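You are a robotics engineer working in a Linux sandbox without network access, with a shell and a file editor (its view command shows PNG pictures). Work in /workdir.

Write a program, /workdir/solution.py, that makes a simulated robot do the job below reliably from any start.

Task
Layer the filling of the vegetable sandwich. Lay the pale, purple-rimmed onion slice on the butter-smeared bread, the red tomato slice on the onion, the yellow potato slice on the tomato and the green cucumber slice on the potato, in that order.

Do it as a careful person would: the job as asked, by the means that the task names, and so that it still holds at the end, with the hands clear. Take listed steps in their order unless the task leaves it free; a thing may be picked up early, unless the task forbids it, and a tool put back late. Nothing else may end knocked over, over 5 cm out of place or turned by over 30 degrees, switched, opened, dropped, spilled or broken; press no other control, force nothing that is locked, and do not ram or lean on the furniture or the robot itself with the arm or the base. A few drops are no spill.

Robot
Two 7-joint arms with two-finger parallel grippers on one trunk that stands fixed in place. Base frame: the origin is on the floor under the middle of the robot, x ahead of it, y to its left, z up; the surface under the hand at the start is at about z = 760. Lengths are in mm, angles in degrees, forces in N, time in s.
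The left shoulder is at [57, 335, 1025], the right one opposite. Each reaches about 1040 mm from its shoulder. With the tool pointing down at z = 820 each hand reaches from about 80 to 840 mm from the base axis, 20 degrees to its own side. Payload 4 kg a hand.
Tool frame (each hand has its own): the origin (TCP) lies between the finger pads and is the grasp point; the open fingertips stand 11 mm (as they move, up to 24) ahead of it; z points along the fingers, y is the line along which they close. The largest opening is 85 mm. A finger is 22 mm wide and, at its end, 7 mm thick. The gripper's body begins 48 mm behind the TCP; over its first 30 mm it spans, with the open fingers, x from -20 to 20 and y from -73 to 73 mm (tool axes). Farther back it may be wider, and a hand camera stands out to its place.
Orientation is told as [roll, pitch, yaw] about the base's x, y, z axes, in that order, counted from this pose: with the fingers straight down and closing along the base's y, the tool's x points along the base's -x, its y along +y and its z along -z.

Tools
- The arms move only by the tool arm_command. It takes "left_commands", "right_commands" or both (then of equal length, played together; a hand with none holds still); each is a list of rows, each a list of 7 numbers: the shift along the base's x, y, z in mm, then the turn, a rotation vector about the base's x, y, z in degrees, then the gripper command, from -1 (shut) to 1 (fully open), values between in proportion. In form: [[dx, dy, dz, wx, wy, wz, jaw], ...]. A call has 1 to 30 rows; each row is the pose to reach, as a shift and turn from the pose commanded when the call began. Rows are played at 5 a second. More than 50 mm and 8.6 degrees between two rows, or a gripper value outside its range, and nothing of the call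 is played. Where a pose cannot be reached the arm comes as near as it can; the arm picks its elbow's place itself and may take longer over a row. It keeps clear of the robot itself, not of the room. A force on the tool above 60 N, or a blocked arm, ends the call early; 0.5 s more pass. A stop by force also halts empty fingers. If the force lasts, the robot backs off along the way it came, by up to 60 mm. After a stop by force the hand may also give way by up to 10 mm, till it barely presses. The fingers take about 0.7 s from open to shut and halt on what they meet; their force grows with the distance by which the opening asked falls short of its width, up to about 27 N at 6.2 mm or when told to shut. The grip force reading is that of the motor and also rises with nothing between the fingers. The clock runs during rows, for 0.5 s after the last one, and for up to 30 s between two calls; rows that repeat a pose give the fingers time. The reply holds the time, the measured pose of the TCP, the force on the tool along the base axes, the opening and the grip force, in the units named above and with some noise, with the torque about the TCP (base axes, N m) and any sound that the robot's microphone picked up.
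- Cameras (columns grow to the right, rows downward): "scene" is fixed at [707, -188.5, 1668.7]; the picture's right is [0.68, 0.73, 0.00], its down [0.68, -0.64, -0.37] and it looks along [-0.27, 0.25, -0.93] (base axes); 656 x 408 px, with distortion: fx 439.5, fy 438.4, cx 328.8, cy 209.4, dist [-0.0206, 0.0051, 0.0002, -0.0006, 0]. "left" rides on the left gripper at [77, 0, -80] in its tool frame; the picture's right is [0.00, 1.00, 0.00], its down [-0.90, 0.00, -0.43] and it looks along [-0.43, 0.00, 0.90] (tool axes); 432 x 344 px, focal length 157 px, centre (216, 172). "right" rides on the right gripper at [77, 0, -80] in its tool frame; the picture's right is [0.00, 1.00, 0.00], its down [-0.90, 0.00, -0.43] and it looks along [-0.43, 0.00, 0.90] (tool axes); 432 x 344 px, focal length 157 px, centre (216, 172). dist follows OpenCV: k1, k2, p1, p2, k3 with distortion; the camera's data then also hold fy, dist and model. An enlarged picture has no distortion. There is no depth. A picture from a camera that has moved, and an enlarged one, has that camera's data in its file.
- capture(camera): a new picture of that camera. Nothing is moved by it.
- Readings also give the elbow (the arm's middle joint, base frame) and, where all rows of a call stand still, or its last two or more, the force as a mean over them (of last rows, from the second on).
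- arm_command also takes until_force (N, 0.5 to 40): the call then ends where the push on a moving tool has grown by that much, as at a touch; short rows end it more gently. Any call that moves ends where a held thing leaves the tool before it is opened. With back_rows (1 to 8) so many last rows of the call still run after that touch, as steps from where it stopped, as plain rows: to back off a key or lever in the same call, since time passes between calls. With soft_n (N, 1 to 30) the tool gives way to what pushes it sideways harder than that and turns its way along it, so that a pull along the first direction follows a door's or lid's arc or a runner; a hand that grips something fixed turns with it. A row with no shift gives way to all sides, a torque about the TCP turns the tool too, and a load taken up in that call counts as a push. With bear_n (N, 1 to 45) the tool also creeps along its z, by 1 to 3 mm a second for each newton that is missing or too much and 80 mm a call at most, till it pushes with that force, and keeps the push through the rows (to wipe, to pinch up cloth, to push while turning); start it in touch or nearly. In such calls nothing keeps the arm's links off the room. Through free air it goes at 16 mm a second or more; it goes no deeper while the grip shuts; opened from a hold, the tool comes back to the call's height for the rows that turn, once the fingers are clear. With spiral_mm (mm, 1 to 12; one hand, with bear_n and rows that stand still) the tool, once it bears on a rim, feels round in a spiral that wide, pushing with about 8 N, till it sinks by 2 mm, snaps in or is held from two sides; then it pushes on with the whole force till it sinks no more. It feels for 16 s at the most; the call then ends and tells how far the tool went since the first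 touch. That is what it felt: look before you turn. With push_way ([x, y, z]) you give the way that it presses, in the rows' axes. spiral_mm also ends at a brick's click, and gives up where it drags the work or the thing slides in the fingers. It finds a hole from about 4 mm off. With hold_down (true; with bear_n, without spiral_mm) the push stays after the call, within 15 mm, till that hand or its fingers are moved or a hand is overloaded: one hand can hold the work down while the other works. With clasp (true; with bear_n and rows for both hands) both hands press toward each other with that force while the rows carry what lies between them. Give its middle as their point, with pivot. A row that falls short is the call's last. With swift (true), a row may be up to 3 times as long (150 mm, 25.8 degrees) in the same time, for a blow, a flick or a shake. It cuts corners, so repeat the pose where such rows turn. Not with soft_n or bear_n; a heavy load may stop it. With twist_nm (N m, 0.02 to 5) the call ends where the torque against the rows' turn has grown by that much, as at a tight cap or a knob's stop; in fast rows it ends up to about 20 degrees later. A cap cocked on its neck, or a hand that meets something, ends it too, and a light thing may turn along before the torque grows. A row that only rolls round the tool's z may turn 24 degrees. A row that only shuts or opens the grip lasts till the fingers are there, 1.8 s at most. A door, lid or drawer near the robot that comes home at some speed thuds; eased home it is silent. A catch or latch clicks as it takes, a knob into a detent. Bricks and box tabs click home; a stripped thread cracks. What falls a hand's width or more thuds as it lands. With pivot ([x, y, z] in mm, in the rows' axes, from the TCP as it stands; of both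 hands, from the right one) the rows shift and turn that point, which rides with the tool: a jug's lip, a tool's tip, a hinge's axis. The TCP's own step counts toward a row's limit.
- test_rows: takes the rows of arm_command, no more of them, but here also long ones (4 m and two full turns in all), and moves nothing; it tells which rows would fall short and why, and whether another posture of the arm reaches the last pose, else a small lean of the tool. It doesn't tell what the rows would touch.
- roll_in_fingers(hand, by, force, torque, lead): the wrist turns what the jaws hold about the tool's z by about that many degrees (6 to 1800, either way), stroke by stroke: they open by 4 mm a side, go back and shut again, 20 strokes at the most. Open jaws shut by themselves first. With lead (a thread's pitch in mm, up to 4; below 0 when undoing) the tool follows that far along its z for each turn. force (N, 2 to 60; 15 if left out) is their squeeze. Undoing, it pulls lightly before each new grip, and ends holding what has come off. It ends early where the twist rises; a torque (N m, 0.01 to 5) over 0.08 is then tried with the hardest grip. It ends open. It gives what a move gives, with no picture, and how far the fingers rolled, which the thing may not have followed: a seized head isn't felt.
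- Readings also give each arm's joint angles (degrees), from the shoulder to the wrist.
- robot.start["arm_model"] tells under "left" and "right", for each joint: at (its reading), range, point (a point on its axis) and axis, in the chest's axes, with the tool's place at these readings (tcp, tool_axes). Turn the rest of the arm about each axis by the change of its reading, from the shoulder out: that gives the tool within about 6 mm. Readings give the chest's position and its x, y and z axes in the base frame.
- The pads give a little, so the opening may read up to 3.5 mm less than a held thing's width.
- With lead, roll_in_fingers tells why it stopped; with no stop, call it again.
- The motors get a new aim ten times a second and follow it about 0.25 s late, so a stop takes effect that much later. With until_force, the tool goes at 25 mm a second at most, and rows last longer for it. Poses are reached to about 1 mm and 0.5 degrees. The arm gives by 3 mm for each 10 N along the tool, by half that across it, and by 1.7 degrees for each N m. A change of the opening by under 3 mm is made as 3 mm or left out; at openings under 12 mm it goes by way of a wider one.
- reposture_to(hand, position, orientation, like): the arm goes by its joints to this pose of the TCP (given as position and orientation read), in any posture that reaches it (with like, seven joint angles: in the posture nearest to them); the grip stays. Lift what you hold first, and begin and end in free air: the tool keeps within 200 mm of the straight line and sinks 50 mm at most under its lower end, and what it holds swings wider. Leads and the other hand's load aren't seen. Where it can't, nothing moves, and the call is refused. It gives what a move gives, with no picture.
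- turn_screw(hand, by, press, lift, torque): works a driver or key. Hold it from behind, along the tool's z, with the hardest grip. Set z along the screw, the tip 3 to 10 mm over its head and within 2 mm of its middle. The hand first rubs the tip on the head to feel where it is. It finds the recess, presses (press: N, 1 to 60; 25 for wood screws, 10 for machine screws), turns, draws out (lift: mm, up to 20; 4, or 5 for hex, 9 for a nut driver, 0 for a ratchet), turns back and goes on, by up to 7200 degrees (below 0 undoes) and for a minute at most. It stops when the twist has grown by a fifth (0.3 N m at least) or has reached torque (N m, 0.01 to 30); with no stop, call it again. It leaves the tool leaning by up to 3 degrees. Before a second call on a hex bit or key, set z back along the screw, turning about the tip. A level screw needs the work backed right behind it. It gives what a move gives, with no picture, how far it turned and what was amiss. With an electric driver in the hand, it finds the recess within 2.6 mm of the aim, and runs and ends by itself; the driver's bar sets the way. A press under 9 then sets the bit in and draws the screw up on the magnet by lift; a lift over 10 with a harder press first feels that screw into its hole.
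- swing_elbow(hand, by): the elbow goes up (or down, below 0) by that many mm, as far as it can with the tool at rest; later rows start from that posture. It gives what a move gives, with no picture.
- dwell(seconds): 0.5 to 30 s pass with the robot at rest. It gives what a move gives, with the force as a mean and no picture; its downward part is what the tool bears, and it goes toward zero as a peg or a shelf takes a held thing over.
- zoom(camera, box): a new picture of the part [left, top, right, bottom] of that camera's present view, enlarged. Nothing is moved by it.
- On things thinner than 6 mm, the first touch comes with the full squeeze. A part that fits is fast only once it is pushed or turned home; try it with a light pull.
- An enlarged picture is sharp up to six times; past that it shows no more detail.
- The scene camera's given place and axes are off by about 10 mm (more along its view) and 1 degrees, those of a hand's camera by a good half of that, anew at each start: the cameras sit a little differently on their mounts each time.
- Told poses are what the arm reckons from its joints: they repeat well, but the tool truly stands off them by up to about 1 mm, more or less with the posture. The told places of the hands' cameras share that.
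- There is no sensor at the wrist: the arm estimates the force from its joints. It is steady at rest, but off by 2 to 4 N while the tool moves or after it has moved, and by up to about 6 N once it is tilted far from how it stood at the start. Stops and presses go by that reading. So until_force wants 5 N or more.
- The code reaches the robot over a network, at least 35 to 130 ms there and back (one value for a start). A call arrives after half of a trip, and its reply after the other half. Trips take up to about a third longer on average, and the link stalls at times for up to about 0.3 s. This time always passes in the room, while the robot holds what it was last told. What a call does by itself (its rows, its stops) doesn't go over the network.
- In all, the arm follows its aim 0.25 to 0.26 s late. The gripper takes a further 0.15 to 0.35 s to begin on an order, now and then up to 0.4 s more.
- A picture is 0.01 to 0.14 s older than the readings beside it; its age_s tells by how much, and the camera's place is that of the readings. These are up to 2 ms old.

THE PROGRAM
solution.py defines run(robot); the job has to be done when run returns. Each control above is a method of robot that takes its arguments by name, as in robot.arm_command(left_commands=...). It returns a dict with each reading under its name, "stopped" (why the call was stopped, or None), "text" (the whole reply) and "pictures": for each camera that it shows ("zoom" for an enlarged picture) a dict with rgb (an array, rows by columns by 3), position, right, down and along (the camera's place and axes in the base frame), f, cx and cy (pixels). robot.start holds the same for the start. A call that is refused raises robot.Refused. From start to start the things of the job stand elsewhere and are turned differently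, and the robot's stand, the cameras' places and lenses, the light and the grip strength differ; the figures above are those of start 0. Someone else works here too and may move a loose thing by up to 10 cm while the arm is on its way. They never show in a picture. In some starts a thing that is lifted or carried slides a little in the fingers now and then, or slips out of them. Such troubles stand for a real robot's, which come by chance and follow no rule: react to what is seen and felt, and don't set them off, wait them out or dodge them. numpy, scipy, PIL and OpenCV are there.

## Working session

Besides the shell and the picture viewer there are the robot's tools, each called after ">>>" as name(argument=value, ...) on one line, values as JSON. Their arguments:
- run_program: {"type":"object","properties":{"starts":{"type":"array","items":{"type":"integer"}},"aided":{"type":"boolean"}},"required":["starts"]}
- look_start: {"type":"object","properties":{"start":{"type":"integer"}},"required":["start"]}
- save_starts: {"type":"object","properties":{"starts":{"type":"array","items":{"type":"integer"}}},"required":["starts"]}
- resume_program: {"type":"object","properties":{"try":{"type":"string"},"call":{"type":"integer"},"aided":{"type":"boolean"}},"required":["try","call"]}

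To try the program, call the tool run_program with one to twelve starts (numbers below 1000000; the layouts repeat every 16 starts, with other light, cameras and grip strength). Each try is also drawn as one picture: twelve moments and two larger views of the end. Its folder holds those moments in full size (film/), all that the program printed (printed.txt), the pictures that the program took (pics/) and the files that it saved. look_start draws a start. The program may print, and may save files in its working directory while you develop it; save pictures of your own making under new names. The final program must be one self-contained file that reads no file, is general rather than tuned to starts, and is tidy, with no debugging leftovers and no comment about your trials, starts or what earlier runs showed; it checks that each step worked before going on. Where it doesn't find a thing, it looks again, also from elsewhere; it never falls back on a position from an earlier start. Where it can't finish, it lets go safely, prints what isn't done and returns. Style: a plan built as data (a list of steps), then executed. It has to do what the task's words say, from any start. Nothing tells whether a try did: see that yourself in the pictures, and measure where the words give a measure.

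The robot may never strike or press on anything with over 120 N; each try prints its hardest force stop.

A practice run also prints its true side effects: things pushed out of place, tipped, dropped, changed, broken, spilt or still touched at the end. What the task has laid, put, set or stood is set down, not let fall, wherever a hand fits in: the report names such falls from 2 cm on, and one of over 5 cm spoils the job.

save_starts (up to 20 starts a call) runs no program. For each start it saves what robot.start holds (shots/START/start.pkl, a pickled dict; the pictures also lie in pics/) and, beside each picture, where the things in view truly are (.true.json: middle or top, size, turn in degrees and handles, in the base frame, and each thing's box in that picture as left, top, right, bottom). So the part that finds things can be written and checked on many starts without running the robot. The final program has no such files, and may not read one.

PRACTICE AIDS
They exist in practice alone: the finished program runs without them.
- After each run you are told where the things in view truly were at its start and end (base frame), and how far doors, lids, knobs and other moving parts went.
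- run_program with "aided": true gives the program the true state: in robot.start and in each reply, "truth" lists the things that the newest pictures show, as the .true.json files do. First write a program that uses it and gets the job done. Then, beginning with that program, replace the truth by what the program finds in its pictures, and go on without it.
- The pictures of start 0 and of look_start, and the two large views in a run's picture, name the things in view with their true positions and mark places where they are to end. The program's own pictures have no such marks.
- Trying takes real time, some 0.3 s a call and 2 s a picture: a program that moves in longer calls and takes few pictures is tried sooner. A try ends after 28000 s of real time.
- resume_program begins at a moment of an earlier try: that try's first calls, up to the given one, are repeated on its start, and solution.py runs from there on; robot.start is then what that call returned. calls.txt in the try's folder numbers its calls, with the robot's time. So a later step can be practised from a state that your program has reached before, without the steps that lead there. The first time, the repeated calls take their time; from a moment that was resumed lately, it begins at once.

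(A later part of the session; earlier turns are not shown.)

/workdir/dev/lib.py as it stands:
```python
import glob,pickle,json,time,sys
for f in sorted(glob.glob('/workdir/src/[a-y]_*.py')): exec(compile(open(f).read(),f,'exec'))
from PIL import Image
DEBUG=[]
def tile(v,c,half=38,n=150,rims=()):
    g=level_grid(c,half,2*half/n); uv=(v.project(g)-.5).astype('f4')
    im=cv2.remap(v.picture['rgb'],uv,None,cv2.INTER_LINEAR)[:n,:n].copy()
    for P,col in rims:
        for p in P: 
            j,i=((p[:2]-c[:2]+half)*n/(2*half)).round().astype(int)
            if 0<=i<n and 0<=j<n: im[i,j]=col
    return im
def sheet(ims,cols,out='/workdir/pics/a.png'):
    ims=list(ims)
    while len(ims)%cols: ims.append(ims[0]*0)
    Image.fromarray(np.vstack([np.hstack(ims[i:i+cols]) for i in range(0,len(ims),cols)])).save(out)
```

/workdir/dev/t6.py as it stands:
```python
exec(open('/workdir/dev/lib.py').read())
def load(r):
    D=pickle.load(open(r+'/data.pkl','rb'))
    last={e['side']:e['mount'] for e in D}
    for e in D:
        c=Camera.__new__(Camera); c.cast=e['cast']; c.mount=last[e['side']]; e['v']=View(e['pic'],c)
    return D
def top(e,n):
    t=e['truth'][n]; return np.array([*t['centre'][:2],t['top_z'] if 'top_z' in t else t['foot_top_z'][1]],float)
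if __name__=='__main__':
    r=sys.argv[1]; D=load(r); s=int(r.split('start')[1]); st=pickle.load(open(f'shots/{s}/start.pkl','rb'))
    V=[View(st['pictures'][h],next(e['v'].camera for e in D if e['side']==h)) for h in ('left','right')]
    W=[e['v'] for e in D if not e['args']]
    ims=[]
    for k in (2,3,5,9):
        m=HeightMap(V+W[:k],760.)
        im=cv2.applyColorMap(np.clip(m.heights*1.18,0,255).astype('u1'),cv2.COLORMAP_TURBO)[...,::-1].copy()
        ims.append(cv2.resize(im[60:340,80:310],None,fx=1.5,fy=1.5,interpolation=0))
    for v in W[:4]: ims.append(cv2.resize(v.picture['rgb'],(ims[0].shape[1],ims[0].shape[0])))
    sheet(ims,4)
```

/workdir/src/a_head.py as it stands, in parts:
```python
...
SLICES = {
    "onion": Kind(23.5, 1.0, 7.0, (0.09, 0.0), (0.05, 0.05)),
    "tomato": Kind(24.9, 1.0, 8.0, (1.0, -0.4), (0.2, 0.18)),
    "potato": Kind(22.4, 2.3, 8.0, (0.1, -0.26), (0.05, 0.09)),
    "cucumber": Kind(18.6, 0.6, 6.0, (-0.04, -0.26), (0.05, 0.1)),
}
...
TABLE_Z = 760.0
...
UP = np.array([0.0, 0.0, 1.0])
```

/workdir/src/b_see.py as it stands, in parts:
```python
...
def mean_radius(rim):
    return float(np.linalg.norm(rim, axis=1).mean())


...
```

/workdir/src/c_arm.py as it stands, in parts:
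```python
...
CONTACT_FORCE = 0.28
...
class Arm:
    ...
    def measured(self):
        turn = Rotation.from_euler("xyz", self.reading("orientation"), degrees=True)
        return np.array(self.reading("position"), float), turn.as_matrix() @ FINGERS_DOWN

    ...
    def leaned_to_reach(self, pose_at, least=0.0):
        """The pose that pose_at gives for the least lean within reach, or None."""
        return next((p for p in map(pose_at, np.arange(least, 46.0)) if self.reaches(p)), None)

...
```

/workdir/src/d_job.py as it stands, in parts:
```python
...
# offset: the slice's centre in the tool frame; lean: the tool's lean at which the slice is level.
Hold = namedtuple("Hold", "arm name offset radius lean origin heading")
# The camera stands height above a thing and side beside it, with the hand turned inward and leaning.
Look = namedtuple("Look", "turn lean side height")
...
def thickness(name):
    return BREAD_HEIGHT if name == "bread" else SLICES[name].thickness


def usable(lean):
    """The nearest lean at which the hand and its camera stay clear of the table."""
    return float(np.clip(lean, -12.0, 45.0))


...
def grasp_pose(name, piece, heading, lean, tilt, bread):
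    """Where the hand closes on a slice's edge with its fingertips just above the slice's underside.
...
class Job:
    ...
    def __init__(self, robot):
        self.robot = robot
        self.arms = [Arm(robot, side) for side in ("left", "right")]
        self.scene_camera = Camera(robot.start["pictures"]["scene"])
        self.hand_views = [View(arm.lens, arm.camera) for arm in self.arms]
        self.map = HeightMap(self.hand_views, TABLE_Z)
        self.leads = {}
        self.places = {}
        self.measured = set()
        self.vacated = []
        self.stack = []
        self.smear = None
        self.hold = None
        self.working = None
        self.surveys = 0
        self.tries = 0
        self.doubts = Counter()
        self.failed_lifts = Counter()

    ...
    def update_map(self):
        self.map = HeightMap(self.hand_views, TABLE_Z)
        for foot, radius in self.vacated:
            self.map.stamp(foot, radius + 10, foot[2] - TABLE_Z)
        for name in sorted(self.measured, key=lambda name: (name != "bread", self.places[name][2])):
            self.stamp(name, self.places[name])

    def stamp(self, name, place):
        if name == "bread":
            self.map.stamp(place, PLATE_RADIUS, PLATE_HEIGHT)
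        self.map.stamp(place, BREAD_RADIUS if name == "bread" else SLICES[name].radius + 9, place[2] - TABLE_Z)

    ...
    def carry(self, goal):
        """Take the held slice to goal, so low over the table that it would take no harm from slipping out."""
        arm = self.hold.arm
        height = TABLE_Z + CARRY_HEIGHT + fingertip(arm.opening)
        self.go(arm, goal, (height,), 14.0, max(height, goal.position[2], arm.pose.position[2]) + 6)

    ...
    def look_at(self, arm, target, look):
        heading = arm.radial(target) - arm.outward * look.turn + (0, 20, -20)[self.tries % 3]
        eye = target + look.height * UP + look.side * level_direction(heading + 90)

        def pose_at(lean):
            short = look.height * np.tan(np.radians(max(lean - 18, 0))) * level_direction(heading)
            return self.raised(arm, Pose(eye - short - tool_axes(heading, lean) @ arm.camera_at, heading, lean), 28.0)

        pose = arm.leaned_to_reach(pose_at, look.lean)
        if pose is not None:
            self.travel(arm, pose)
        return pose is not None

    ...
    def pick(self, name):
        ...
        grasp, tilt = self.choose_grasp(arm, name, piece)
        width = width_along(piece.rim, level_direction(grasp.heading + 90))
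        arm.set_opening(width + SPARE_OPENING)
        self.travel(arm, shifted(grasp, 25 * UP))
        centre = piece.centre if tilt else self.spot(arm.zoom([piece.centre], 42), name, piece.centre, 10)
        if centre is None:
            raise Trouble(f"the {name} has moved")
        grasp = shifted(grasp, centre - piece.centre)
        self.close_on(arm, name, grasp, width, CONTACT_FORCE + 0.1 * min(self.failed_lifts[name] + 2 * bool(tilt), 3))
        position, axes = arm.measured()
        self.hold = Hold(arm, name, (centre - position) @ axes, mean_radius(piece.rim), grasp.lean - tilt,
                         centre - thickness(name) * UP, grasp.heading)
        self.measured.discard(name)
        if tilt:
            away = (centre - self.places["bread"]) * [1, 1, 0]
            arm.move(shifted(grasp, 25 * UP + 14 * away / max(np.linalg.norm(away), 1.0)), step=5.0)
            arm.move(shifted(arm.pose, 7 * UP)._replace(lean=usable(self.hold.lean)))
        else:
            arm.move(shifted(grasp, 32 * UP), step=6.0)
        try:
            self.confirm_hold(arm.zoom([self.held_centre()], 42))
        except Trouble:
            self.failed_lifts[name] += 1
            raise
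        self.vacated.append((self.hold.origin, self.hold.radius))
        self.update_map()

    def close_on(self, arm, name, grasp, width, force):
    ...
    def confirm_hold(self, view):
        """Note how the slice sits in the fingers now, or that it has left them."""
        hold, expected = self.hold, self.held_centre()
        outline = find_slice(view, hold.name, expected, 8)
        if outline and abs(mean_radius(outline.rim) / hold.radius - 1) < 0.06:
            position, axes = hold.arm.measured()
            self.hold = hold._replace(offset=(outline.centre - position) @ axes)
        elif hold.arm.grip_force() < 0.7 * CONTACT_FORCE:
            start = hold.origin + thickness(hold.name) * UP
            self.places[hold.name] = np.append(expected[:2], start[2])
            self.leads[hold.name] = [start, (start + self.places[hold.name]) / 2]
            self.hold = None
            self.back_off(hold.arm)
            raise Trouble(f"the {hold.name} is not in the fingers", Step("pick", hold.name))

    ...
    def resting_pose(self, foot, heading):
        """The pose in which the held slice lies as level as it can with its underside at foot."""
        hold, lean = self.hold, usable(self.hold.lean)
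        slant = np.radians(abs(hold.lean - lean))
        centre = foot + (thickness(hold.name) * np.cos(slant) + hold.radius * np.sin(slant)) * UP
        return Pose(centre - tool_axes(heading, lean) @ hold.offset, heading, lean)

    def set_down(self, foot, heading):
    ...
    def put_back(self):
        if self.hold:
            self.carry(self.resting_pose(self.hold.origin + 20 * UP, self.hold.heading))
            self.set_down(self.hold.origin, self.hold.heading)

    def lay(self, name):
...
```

```bash
cd /workdir && show(){ echo "#### $1"; awk "/## FAULT $2/{f=1} f" runs/020_start$1/log.txt | grep -vE "jaw |carry top|== (pick|lay|check)|   tri |sight" | sed -E "s/'err', //; s/'grad', //; s/ cam z.*//" | cut -c1-150 | head -$3; }; show 337 cucumber 60 | grep -E "FAULT|dropped|JOINTS|UNTANGLE|leads"; show 339 tomato 34; show 346 potato 16; show 351 tomato 10;  show 351 cucumber 16; cat > dev/t20.py <<'E'
__name__='x'; exec(open('/workdir/dev/t6.py').read())
ims=[]
for a in sys.argv[1:]:
    r,n,t0=a.split(':'); D=load('runs/'+r); row=[]
    E=[e for e in D if float(t0)<=e['t'] and e['side']!='scene'][:4]
    for e in E:
        T=e['truth'][n]; row.append(tile(e['v'],np.array(T['centre'],float),55,220))
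    print(r,T); ims+=(row+[row[0]*0]*4)[:4]
sheet(ims,4)
E
```

```text
 482.8 ## FAULT cucumber ('carry', 0.7, False)
 490.3    dropped at [423.2, -28.8, 826.0]
 529.9  leads {'bread': ([460.0, -82.0], [-2.1, 0.9, 0.4], 0), 'onion': ([461.0, -82.0], [1.1, -0.2, 0.4], 0), 'tomato': ([461.0, -82.0], [0.2, -1.5, 
 586.6  leads {'bread': ([460.0, -82.0], [-2.1, 0.9, 0.4], 0), 'onion': ([461.0, -82.0], [1.1, -0.2, 0.4], 0), 'tomato': ([461.0, -82.0], [0.2, -1.5, 
 608.9    JOINTS None left [65.3, 138.5, 906.0] [-115.5, 0.0] by 0.4 [-21.0, 5.0, -109.0, 139.0, 6.0, 43.0, 23.0]
 615.8    JOINTS the pose is out of its reach left [136.2, 258.8, 960.0] [-78.1, 0.0] by 21.8 [13.0, 64.0, -152.0, 140.0, 26.0, 101.0, -91.0]
 617.2    JOINTS None left [126.0, 239.6, 1050.0] [-84.0, 0.1] by 0.8 [-0.0, 55.0, -154.0, 124.0, 22.0, 107.0, -73.0]
 624.6    UNTANGLE left [-27.2, 12.7, -8.6, 94.2, -1.1, 55.8, 9.5]
 631.3    JOINTS None left [39.2, 145.5, 906.0] [-95.5, 0.0] by 0.8 [-14.0, -43.0, -61.0, 140.0, -40.0, 70.0, 72.0]
 633.3    JOINTS the pose is out of its reach left [76.4, 289.5, 960.0] [-67.5, 0.0] by 85.0 [-6.0, -45.0, -36.0, 139.0, -25.0, 81.0, 66.0]
 634.7    JOINTS None left [55.6, 207.1, 1050.0] [-83.4, 0.3] by 0.6 [-2.0, -44.0, -28.0, 124.0, -19.0, 97.0, 63.0]
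 638.1    UNTANGLE left [-25.2, 12.4, -6.1, 94.8, -1.9, 55.1, 10.1]
 650.9  leads {'bread': ([460.0, -82.0], [-2.1, 0.9, 0.4], 0), 'onion': ([461.0, -82.0], [1.1, -0.2, 0.4], 0), 'tomato': ([461.0, -82.0], [0.2, -1.5, 
 673.2    JOINTS the pose is out of its reach right [134.4, -269.7, 906.2] [5.8, 0.0] by 93.3 [-41.0, -42.0, -24.0, 134.0, -16.0, 85.0, 29.0]
 674.3    JOINTS None right [134.4, -269.8, 1050.0] [5.8, 0.0] by 0.4 [-40.0, -41.0, -21.0, 125.0, -14.0, 94.0, 29.0]
 677.4    UNTANGLE right [-27.2, 12.7, -8.6, 94.4, -1.3, 55.5, 9.8]
#### 339
 242.1 ## FAULT tomato ('set', 0.4, True)
 247.3    dropped at [481.1, -9.3, 824.3]
 252.4 !! the tomato is not in the fingers
 259.6  measure tomato ([463.0, 15.0, 797.3], [-2.0, 1.0, -12.7], [0.25, -0.47], [44.7, 47.6])
 259.6  grasp left tomato turn -24 lean 28 tilt 28
 269.8    JOINTS None left [458.3, 24.4, 808.6] [-62.3, 27.8] by 0.5 [5.0, 41.0, -33.0, 119.0, 73.0, 6.0, -37.0]
 303.1    PINCH True vision 47.1 asked 47.6 read 47.9 gf 0.6
 306.7    hold [3.7, -0.1, 14.5] err [-0.6, -1.4, -0.4] gf 0.5 w 47.9 tilt 1
 309.5    hold [3.6, 1.6, 14.5] err [-1.9, -1.8, 0.3] gf 1.2 w 47.9 tilt 1
 309.5 !! the onion has moved
 317.2  measure onion ([493.9, -23.7, 799.3], [-0.1, 0.3, 0.3], [-0.0, 0.0], [44.9, 48.3])
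 317.2 !! the onion does not lie squarely on the bread
 327.8    set down at [463.0, 15.0, 789.3] err [-49.0, 48.0, -2.7]
 336.0  measure onion ([493.8, -23.8, 799.3], [-0.2, 0.2, 0.3], [-0.01, 0.0], [44.8, 48.3])
 336.0  grasp left onion turn 0 lean 0 tilt 0
 367.6    PINCH True vision 48.2 asked 49.7 read 50.0 gf 0.7
 374.8 !! the onion is not in the fingers
 382.3  measure onion ([493.8, -24.3, 799.4], [-0.2, -0.3, 0.4], [0.01, 0.0], [44.7, 48.3])
 382.3  grasp left onion turn -10 lean 0 tilt 0
 440.4    PINCH True vision 48.3 asked 49.3 read 49.3 gf 0.7
 442.3    hold [-0.9, 0.9, 15.8] err [-0.1, 0.6, -0.2] gf 1.0 w 49.3 tilt 1
 444.9    hold [-1.2, 1.3, 15.8] err [-0.7, 0.4, -0.8] gf 0.4 w 49.3 tilt 1
 451.1    set down at [509.6, -32.7, 792.0] err [-2.4, 0.3, -0.0]
 459.3  measure onion ([510.4, -32.6, 799.5], [-0.6, 0.4, 0.5], [-0.01, 0.01], [44.7, 48.2])
 470.1  measure tomato ([442.7, 56.0, 777.3], [-2.3, 0.0, -9.7], [0.24, -0.38], [45.1, 48.9])
 470.1  grasp left tomato turn -22 lean 24 tilt 24
 478.3    JOINTS None left [438.4, 63.8, 814.4] [-57.8, 24.4] by 0.6 [6.0, 36.0, -29.0, 123.0, 53.0, 6.0, -22.0]
 479.5    JOINTS None left [438.4, 63.8, 803.4] [-57.8, 24.4] by 0.4 [10.0, 36.0, -23.0, 124.0, 54.0, 1.0, -23.0]
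 481.0    JOINTS None left [438.4, 63.8, 789.4] [-57.8, 24.4] by 0.8 [13.0, 37.0, -18.0, 125.0, 54.0, -3.0, -22.0]
 481.9    JOINTS None left [438.4, 63.8, 789.4] [-57.8, 24.4] by 0.8 [13.0, 37.0, -18.0, 124.0, 54.0, -2.0, -22.0]
 492.8    PINCH True vision 47.7 asked 50.7 read 50.8 gf 1.1
 494.8    JOINTS None left [429.9, 74.9, 814.4] [-57.8, 24.4] by 2.3 [6.0, 34.0, -27.0, 126.0, 54.0, 3.0, -22.0]
 501.4 !! the tomato is not in the fingers
 509.8  measure tomato ([440.4, 55.6, 776.7], [-1.6, 0.6, -10.3], [0.27, -0.34], [45.2, 49.4])
#### 346
 377.9 ## FAULT potato ('set', 0.5, True)
 383.3    dropped at [439.7, -95.1, 831.7]
 388.3 !! the potato is not in the fingers
 397.5  measure potato ([391.7, -108.3, 785.3], [-2.3, -1.3, -12.7], [0.71, 0.29], [33.7, 47.0])
 397.5  grasp right potato turn -12 lean 38 tilt 38
 407.6    JOINTS the pose is out of its reach right [379.6, -113.3, 819.1] [22.2, 37.6] by 67.0 [-9.0, 49.0, -86.0, 145.0, 104.0, 71.0, -123.0]
 415.9    UNTANGLE right [-27.8, 12.6, -9.2, 94.4, -1.2, 55.5, 9.9]
 415.9 !! the right arm was stopped: the pose is out of its reach
 425.9  measure potato ([393.9, -107.9, 782.2], [-0.1, -0.9, -15.8], [0.42, 0.25], [37.5, 49.1])
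 425.9  grasp right potato turn -4 lean 26 tilt 26
 434.1    JOINTS None right [384.4, -113.5, 818.2] [30.2, 26.1] by 0.2 [50.0, 26.0, 19.0, 142.0, 24.0, -14.0, -30.0]
 435.3    JOINTS None right [384.4, -113.5, 807.2] [30.2, 26.1] by 0.2 [50.0, 29.0, 19.0, 142.0, 23.0, -17.0, -29.0]
 436.8    JOINTS None right [384.4, -113.5, 793.2] [30.2, 26.1] by 1.5 [50.0, 32.0, 20.0, 143.0, 23.0, -22.0, -28.0]
 437.8    JOINTS None right [384.4, -113.5, 793.2] [30.2, 26.1] by 1.2 [49.0, 32.0, 19.0, 142.0, 23.0, -21.0, -29.0]
 448.8    PINCH True vision 47.6 asked 50.6 read 51.5 gf 1.0
 450.7    JOINTS None right [371.3, -118.5, 818.2] [30.2, 26.1] by 1.6 [51.0, 26.0, 20.0, 144.0, 23.0, -16.0, -28.0]
#### 351
 267.2 ## FAULT tomato ('set', 0.25, True)
 272.9    dropped at [383.1, 43.9, 824.4]
 278.2 !! the tomato is not in the fingers
 285.7  measure tomato ([376.4, 52.3, 800.3], [1.4, -0.7, -0.7], [0.03, 0.0], [47.0, 50.7])
 285.7  grasp left tomato turn 0 lean 0 tilt 0
 314.2    PINCH True vision 49.3 asked 51.3 read 51.6 gf 0.2
 321.5 !! the tomato is not in the fingers
 329.2  measure tomato ([376.5, 52.2, 800.4], [1.5, -0.8, -0.6], [0.05, -0.0], [46.9, 50.9])
 329.2  grasp left tomato turn 10 lean 0 tilt 0
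 391.1    PINCH True vision 48.7 asked 48.7 read 48.7 gf 0.9
#### 351
 585.6 ## FAULT cucumber ('carry', 0.7, False)
 595.9    dropped at [444.6, -56.5, 823.1]
 603.6 !! the cucumber is not in the fingers
 613.7  measure cucumber ([438.6, -49.3, 781.9], [-2.4, -0.3, -10.1], [0.42, -0.13], [33.0, 36.6])
 613.7  grasp right cucumber turn -54 lean 24 tilt 24
 638.1    PINCH True vision 36.7 asked 39.7 read 40.3 gf 1.5
 641.7    hold [3.6, -2.1, 18.8] err [5.4, -7.6, 18.0] gf 0.0 w 40.0 tilt 29
 652.2 !! the cucumber is not in the fingers
 662.2  measure cucumber ([436.5, -51.6, 783.1], [-1.5, -0.6, -9.9], [0.31, -0.36], [30.3, 35.3])
 662.2  grasp right cucumber turn -86 lean 25 tilt 25
 732.0    PINCH True vision 35.1 asked 35.6 read 35.7 gf 0.5
 735.6    hold [-5.3, 1.7, 18.2] err [-1.2, -2.6, -2.6] gf 0.2 w 35.7 tilt 9
 739.7    hold [-6.6, -0.5, 18.2] err [-0.1, -0.8, -2.0] gf 0.5 w 35.7 tilt 9
 746.5    set down at [411.2, 15.7, 815.5] err [-0.8, 0.7, -0.5]
 755.5  measure cucumber ([410.1, 18.8, 820.3], [-0.9, -0.2, -1.7], [-0.04, -0.08], [34.3, 36.3])
 755.5 == withdraw try 0
```

```bash
cd /workdir && python3 dev/t20.py 020_start337:cucumber:494 020_start339:onion:330 020_start339:tomato:466 020_start351:tomato:280; grep -E "leads" runs/020_start337/log.txt | sed -E 's/.*(cucumber.*)/\1/' ; grep -E "sight.*cucumber" runs/020_start337/log.txt | tail -11 | cut -c1-100;  awk '$1>285 && $1<395' runs/020_start351/log.txt | grep -E "jaw|PINCH" | cut -c1-70; awk '$1>336 && $1<445' runs/020_start339/log.txt | grep -E "jaw|PINCH" | cut -c1-70
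```

```text
020_start337 {'name': 'cucumber slice', 'centre': [419.0, -30.0, 784.0], 'size': [38.0, 36.0, 6.0], 'yaw': -162.0, 'tilt': 90, 'foot_top_z': [764.0, 805.0]}
020_start339 {'name': 'onion slice', 'centre': [494.0, -24.0, 796.0], 'size': [47.0, 48.0, 7.0], 'yaw': -12.0, 'tilt': 0, 'foot_top_z': [792.0, 799.0]}
020_start339 {'name': 'tomato slice', 'centre': [442.0, 55.0, 773.0], 'size': [49.0, 50.0, 8.0], 'yaw': 38.0, 'tilt': 21, 'foot_top_z': [759.0, 787.0]}
020_start351 {'name': 'tomato slice', 'centre': [375.0, 53.0, 796.0], 'size': [49.0, 50.0, 8.0], 'yaw': 137.0, 'tilt': 1, 'foot_top_z': [791.0, 801.0]}
cucumber': ([490.0, 35.0], [17.0, -10.8, 0.0], 2)}
cucumber': ([431.0, -86.0], [11.6, -55.8, -39.0], 2)}
cucumber': ([431.0, -86.0], [11.6, -55.8, -39.0], 2)}
cucumber': ([415.0, -51.0], [-3.8, -20.6, -39.0], 2)}
 421.6  sight left cucumber [473.1, 46.4, 766.0] err [0.1, 0.4, 0.0] cam z 986.0 lean 0.0
 501.4  sight left cucumber None err None cam z 1040.0 lean 0.0
 506.3  sight left cucumber None err None cam z 1039.0 lean 0.0
 511.7  sight left cucumber None err None cam z 1041.0 lean 0.0
 541.1  sight left cucumber None err None cam z 1004.0 lean 0.0
 552.6  sight right cucumber None err None cam z 980.0 lean 0.0
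 564.8  sight left cucumber None err None cam z 1048.0 lean 2.0
 597.9  sight left cucumber None err None cam z 1004.0 lean 0.0
 602.9  sight left cucumber None err None cam z 986.0 lean 0.0
 660.9  sight left cucumber None err None cam z 986.0 lean 0.0
 314.2      jaw 51.3 51.6 0.32
 314.2    PINCH True vision 49.3 asked 51.3 read 51.6 gf 0.2
 379.0      jaw 49.2 49.6 0.24
 391.1      jaw 48.7 48.7 0.83
 391.1    PINCH True vision 48.7 asked 48.7 read 48.7 gf 0.9
 367.6      jaw 49.7 50.0 0.32
 367.6    PINCH True vision 48.2 asked 49.7 read 50.0 gf 0.7
 405.2      jaw 50.8 50.8 0.28
 428.7      jaw 49.8 50.0 0.36
 440.4      jaw 49.3 49.3 0.77
 440.4    PINCH True vision 48.3 asked 49.3 read 49.3 gf 0.7
```

View /workdir/pics/a.png

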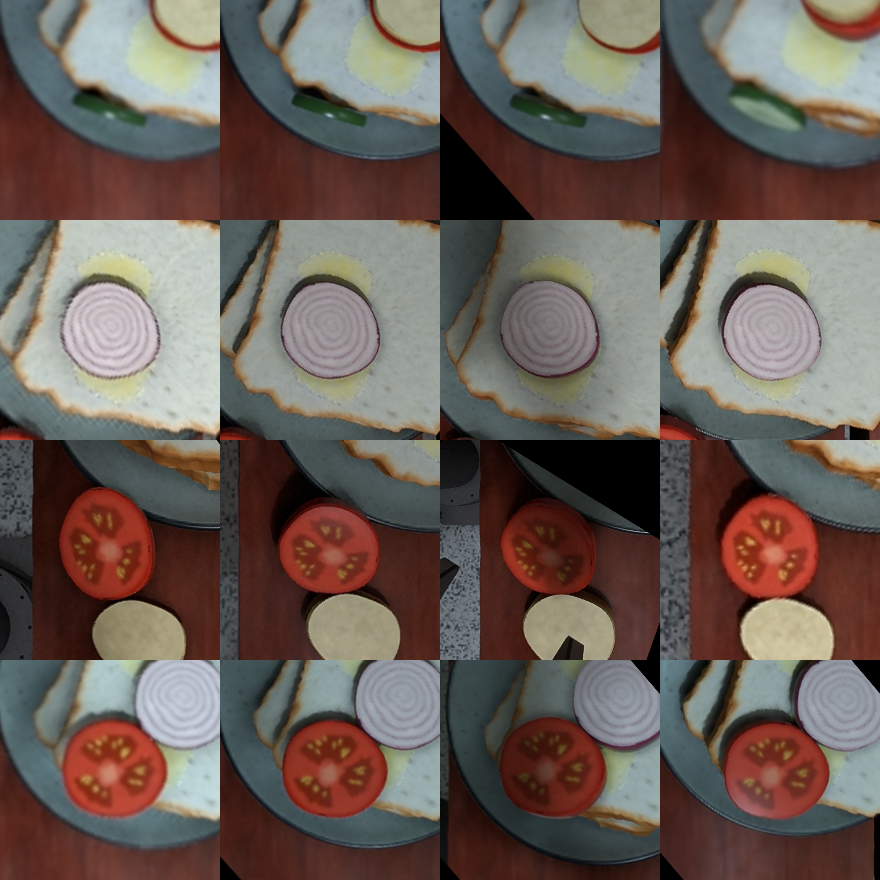

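```bash
cd /workdir && python3 - <<'E'
s=open('src/d_job.py').read()
def rep(a,b):
    global s
    assert s.count(a)==1,a
    s=s.replace(a,b)
rep('''Hold = namedtuple("Hold", "arm name offset radius lean origin heading")
''','''Hold = namedtuple("Hold", "arm name offset radius lean taken_at")
''')
rep("        self.vacated = []\n","        self.homes = {}\n")
rep('''        for foot, radius in self.vacated:
            self.map.stamp(foot, radius + 10, foot[2] - TABLE_Z)
''','''        for (name, _), (foot, _) in self.homes.items():
            self.map.stamp(foot, SLICES[name].radius + 10, foot[2] - TABLE_Z)
''')
rep('''        self.close_on(arm, name, grasp, width, CONTACT_FORCE + 0.1 * min(self.failed_lifts[name] + 2 * bool(tilt), 3))
        position, axes = arm.measured()
        self.hold = Hold(arm, name, (centre - position) @ axes, mean_radius(piece.rim), grasp.lean - tilt,
                         centre - thickness(name) * UP, grasp.heading)
''','''        foot = centre - thickness(name) * UP
        on_table = foot[2] < TABLE_Z + 1
        # On butter or a slope one finger alone meets some drag, so a touch has to be firmer there to count.
        self.close_on(arm, name, grasp, width, CONTACT_FORCE + 0.1 * min(self.failed_lifts[name] + 2 * (not on_table), 3))
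        position, axes = arm.measured()
        self.hold = Hold(arm, name, (centre - position) @ axes, mean_radius(piece.rim), grasp.lean - tilt, centre)
        if on_table or (name, arm) not in self.homes:
            self.homes[name, arm] = (foot, grasp.heading)
''')
rep('''        self.vacated.append((self.hold.origin, self.hold.radius))
''','')
rep('''            start = hold.origin + thickness(hold.name) * UP
            self.places[hold.name] = np.append(expected[:2], start[2])
            self.leads[hold.name] = [start, (start + self.places[hold.name]) / 2]
''','''            self.places[hold.name] = np.append(expected[:2], hold.taken_at[2])
            self.leads[hold.name] = [hold.taken_at, (hold.taken_at + self.places[hold.name]) / 2]
''')
rep('''            self.carry(self.resting_pose(self.hold.origin + 20 * UP, self.hold.heading))
            self.set_down(self.hold.origin, self.hold.heading)
''','''            foot, heading = self.homes[self.hold.name, self.hold.arm]
            self.carry(self.resting_pose(foot + 20 * UP, heading))
            self.set_down(foot, heading)
''')
rep('''            pose = arm.leaned_to_reach(
                lambda lean: grasp_pose(name, piece, radial + turn, lean, tilt, self.places["bread"]), usable(tilt))
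''','''            pose = arm.leaned_to_reach(
                lambda lean: grasp_pose(name, piece, radial + turn, lean, tilt, self.places["bread"]),
                usable(tilt) * (1.0, 0.5, 0.75)[self.tries % 3])
''')
open('src/d_job.py','w').write(s)
E
sed -n '/def choose_grasp/,/def held_centre/p' src/d_job.py
```

```text
    def choose_grasp(self, arm, name, piece):
        """The grasp with the most room round the hand, the least lean and the squarest bite: (pose, tilt)."""
        self.map.stamp(piece.centre, mean_radius(piece.rim) + 10, 0)
        radial = arm.radial(piece.centre)
        slope = np.degrees(np.arctan(np.linalg.norm(piece.gradient)))
        options = [(turn, 0.0) for turn in range(-110, 111, 10)]
        if slope > 0:
            uphill = (np.degrees(np.arctan2(*piece.gradient[::-1])) - radial + 180) % 360 - 180
            options = [(uphill, slope), (uphill - np.copysign(180, uphill), -slope)]
        narrowest = min(width_along(piece.rim, ray) for ray in RAYS)
        choices = []
        for turn, tilt in options:
            pose = arm.leaned_to_reach(
                lambda lean: grasp_pose(name, piece, radial + turn, lean, tilt, self.places["bread"]),
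                usable(tilt) * (1.0, 0.5, 0.75)[self.tries % 3])
            if pose is None or abs(turn) > 125:
                continue
            across = piece.rim @ level_direction(pose.heading + 90)
            skew = abs((piece.rim[across.argmax()] - piece.rim[across.argmin()]) @ level_direction(pose.heading))
            points = hand_points(pose, np.ptp(across) + SPARE_OPENING)
            crowding = sum(weight * np.sqrt(np.sum(self.map.overlap(points, margin) > -2))
                           for margin, weight in ((0, 25), (4, 15), (8, 8), (16, 3), (24, 1.5)))
            cost = (crowding + 0.8 * abs(pose.lean - tilt) + 0.8 * skew + 2.0 * (np.ptp(across) - narrowest)
                    + 0.05 * abs(turn - (0, 60, -60)[self.tries % 3]))
            choices.append((cost, pose, tilt))
        if not choices:
            raise Trouble(f"the {name} is out of reach")
        return min(choices, key=lambda c: c[0])[1:]

    def levelled(self, name, piece):
        """A slice that lies flat is taken as exactly level, at the height of the table or layer that bears it."""
        foot = piece.centre[2] - thickness(name)
        ground = min([TABLE_Z] + [self.places[layer][2] for layer in self.stack], key=lambda z: abs(z - foot))
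        if foot > TABLE_Z + 3.5 and np.linalg.norm(piece.gradient) > LEVEL_SLOPE:
            return piece
        if foot < TABLE_Z or abs(ground - foot) < 3.5:
            foot = ground
        centre = np.append(piece.centre[:2], foot + thickness(name))
        return piece._replace(centre=centre, rim=piece.rim * [1, 1, 0], gradient=np.zeros(2))

    def pick(self, name):
        if self.hold and self.hold.name == name:
            return
        self.put_back()
        arm, piece = self.find(name)
        piece = self.levelled(name, piece)
        grasp, tilt = self.choose_grasp(arm, name, piece)
        width = width_along(piece.rim, level_direction(grasp.heading + 90))
        arm.set_opening(width + SPARE_OPENING)
        self.travel(arm, shifted(grasp, 25 * UP))
        centre = piece.centre if tilt else self.spot(arm.zoom([piece.centre], 42), name, piece.centre, 10)
        if centre is None:
            raise Trouble(f"the {name} has moved")
        grasp = shifted(grasp, centre - piece.centre)
        foot = centre - thickness(name) * UP
        on_table = foot[2] < TABLE_Z + 1
        # On butter or a slope one finger alone meets some drag, so a touch has to be firmer there to count.
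        self.close_on(arm, name, grasp, width, CONTACT_FORCE + 0.1 * min(self.failed_lifts[name] + 2 * (not on_table), 3))
        position, axes = arm.measured()
        self.hold = Hold(arm, name, (centre - position) @ axes, mean_radius(piece.rim), grasp.lean - tilt, centre)
        if on_table or (name, arm) not in self.homes:
            self.homes[name, arm] = (foot, grasp.heading)
        self.measured.discard(name)
        if tilt:
            away = (centre - self.places["bread"]) * [1, 1, 0]
            arm.move(shifted(grasp, 25 * UP + 14 * away / max(np.linalg.norm(away), 1.0)), step=5.0)
            arm.move(shifted(arm.pose, 7 * UP)._replace(lean=usable(self.hold.lean)))
        else:
            arm.move(shifted(grasp, 32 * UP), step=6.0)
        try:
            self.confirm_hold(arm.zoom([self.held_centre()], 42))
        except Trouble:
            self.failed_lifts[name] += 1
            raise
        self.update_map()

    def close_on(self, arm, name, grasp, width, force):
        arm.move(shifted(grasp, 14 * UP), step=10.0)
        arm.move(grasp, step=4.0, until_force=TOUCH_FORCE)
        if arm.pose.position[2] > grasp.position[2] + 2.5:
            self.back_off(arm)
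            raise Trouble(f"a fingertip met something beside the {name}")
        if np.linalg.norm(arm.pose.position - grasp.position) > 0.5:
            arm.move(grasp)
        if not arm.pinch(width, force):
            self.back_off(arm)
            raise Trouble(f"the fingers did not meet the {name}")

    def held_centre(self):
```

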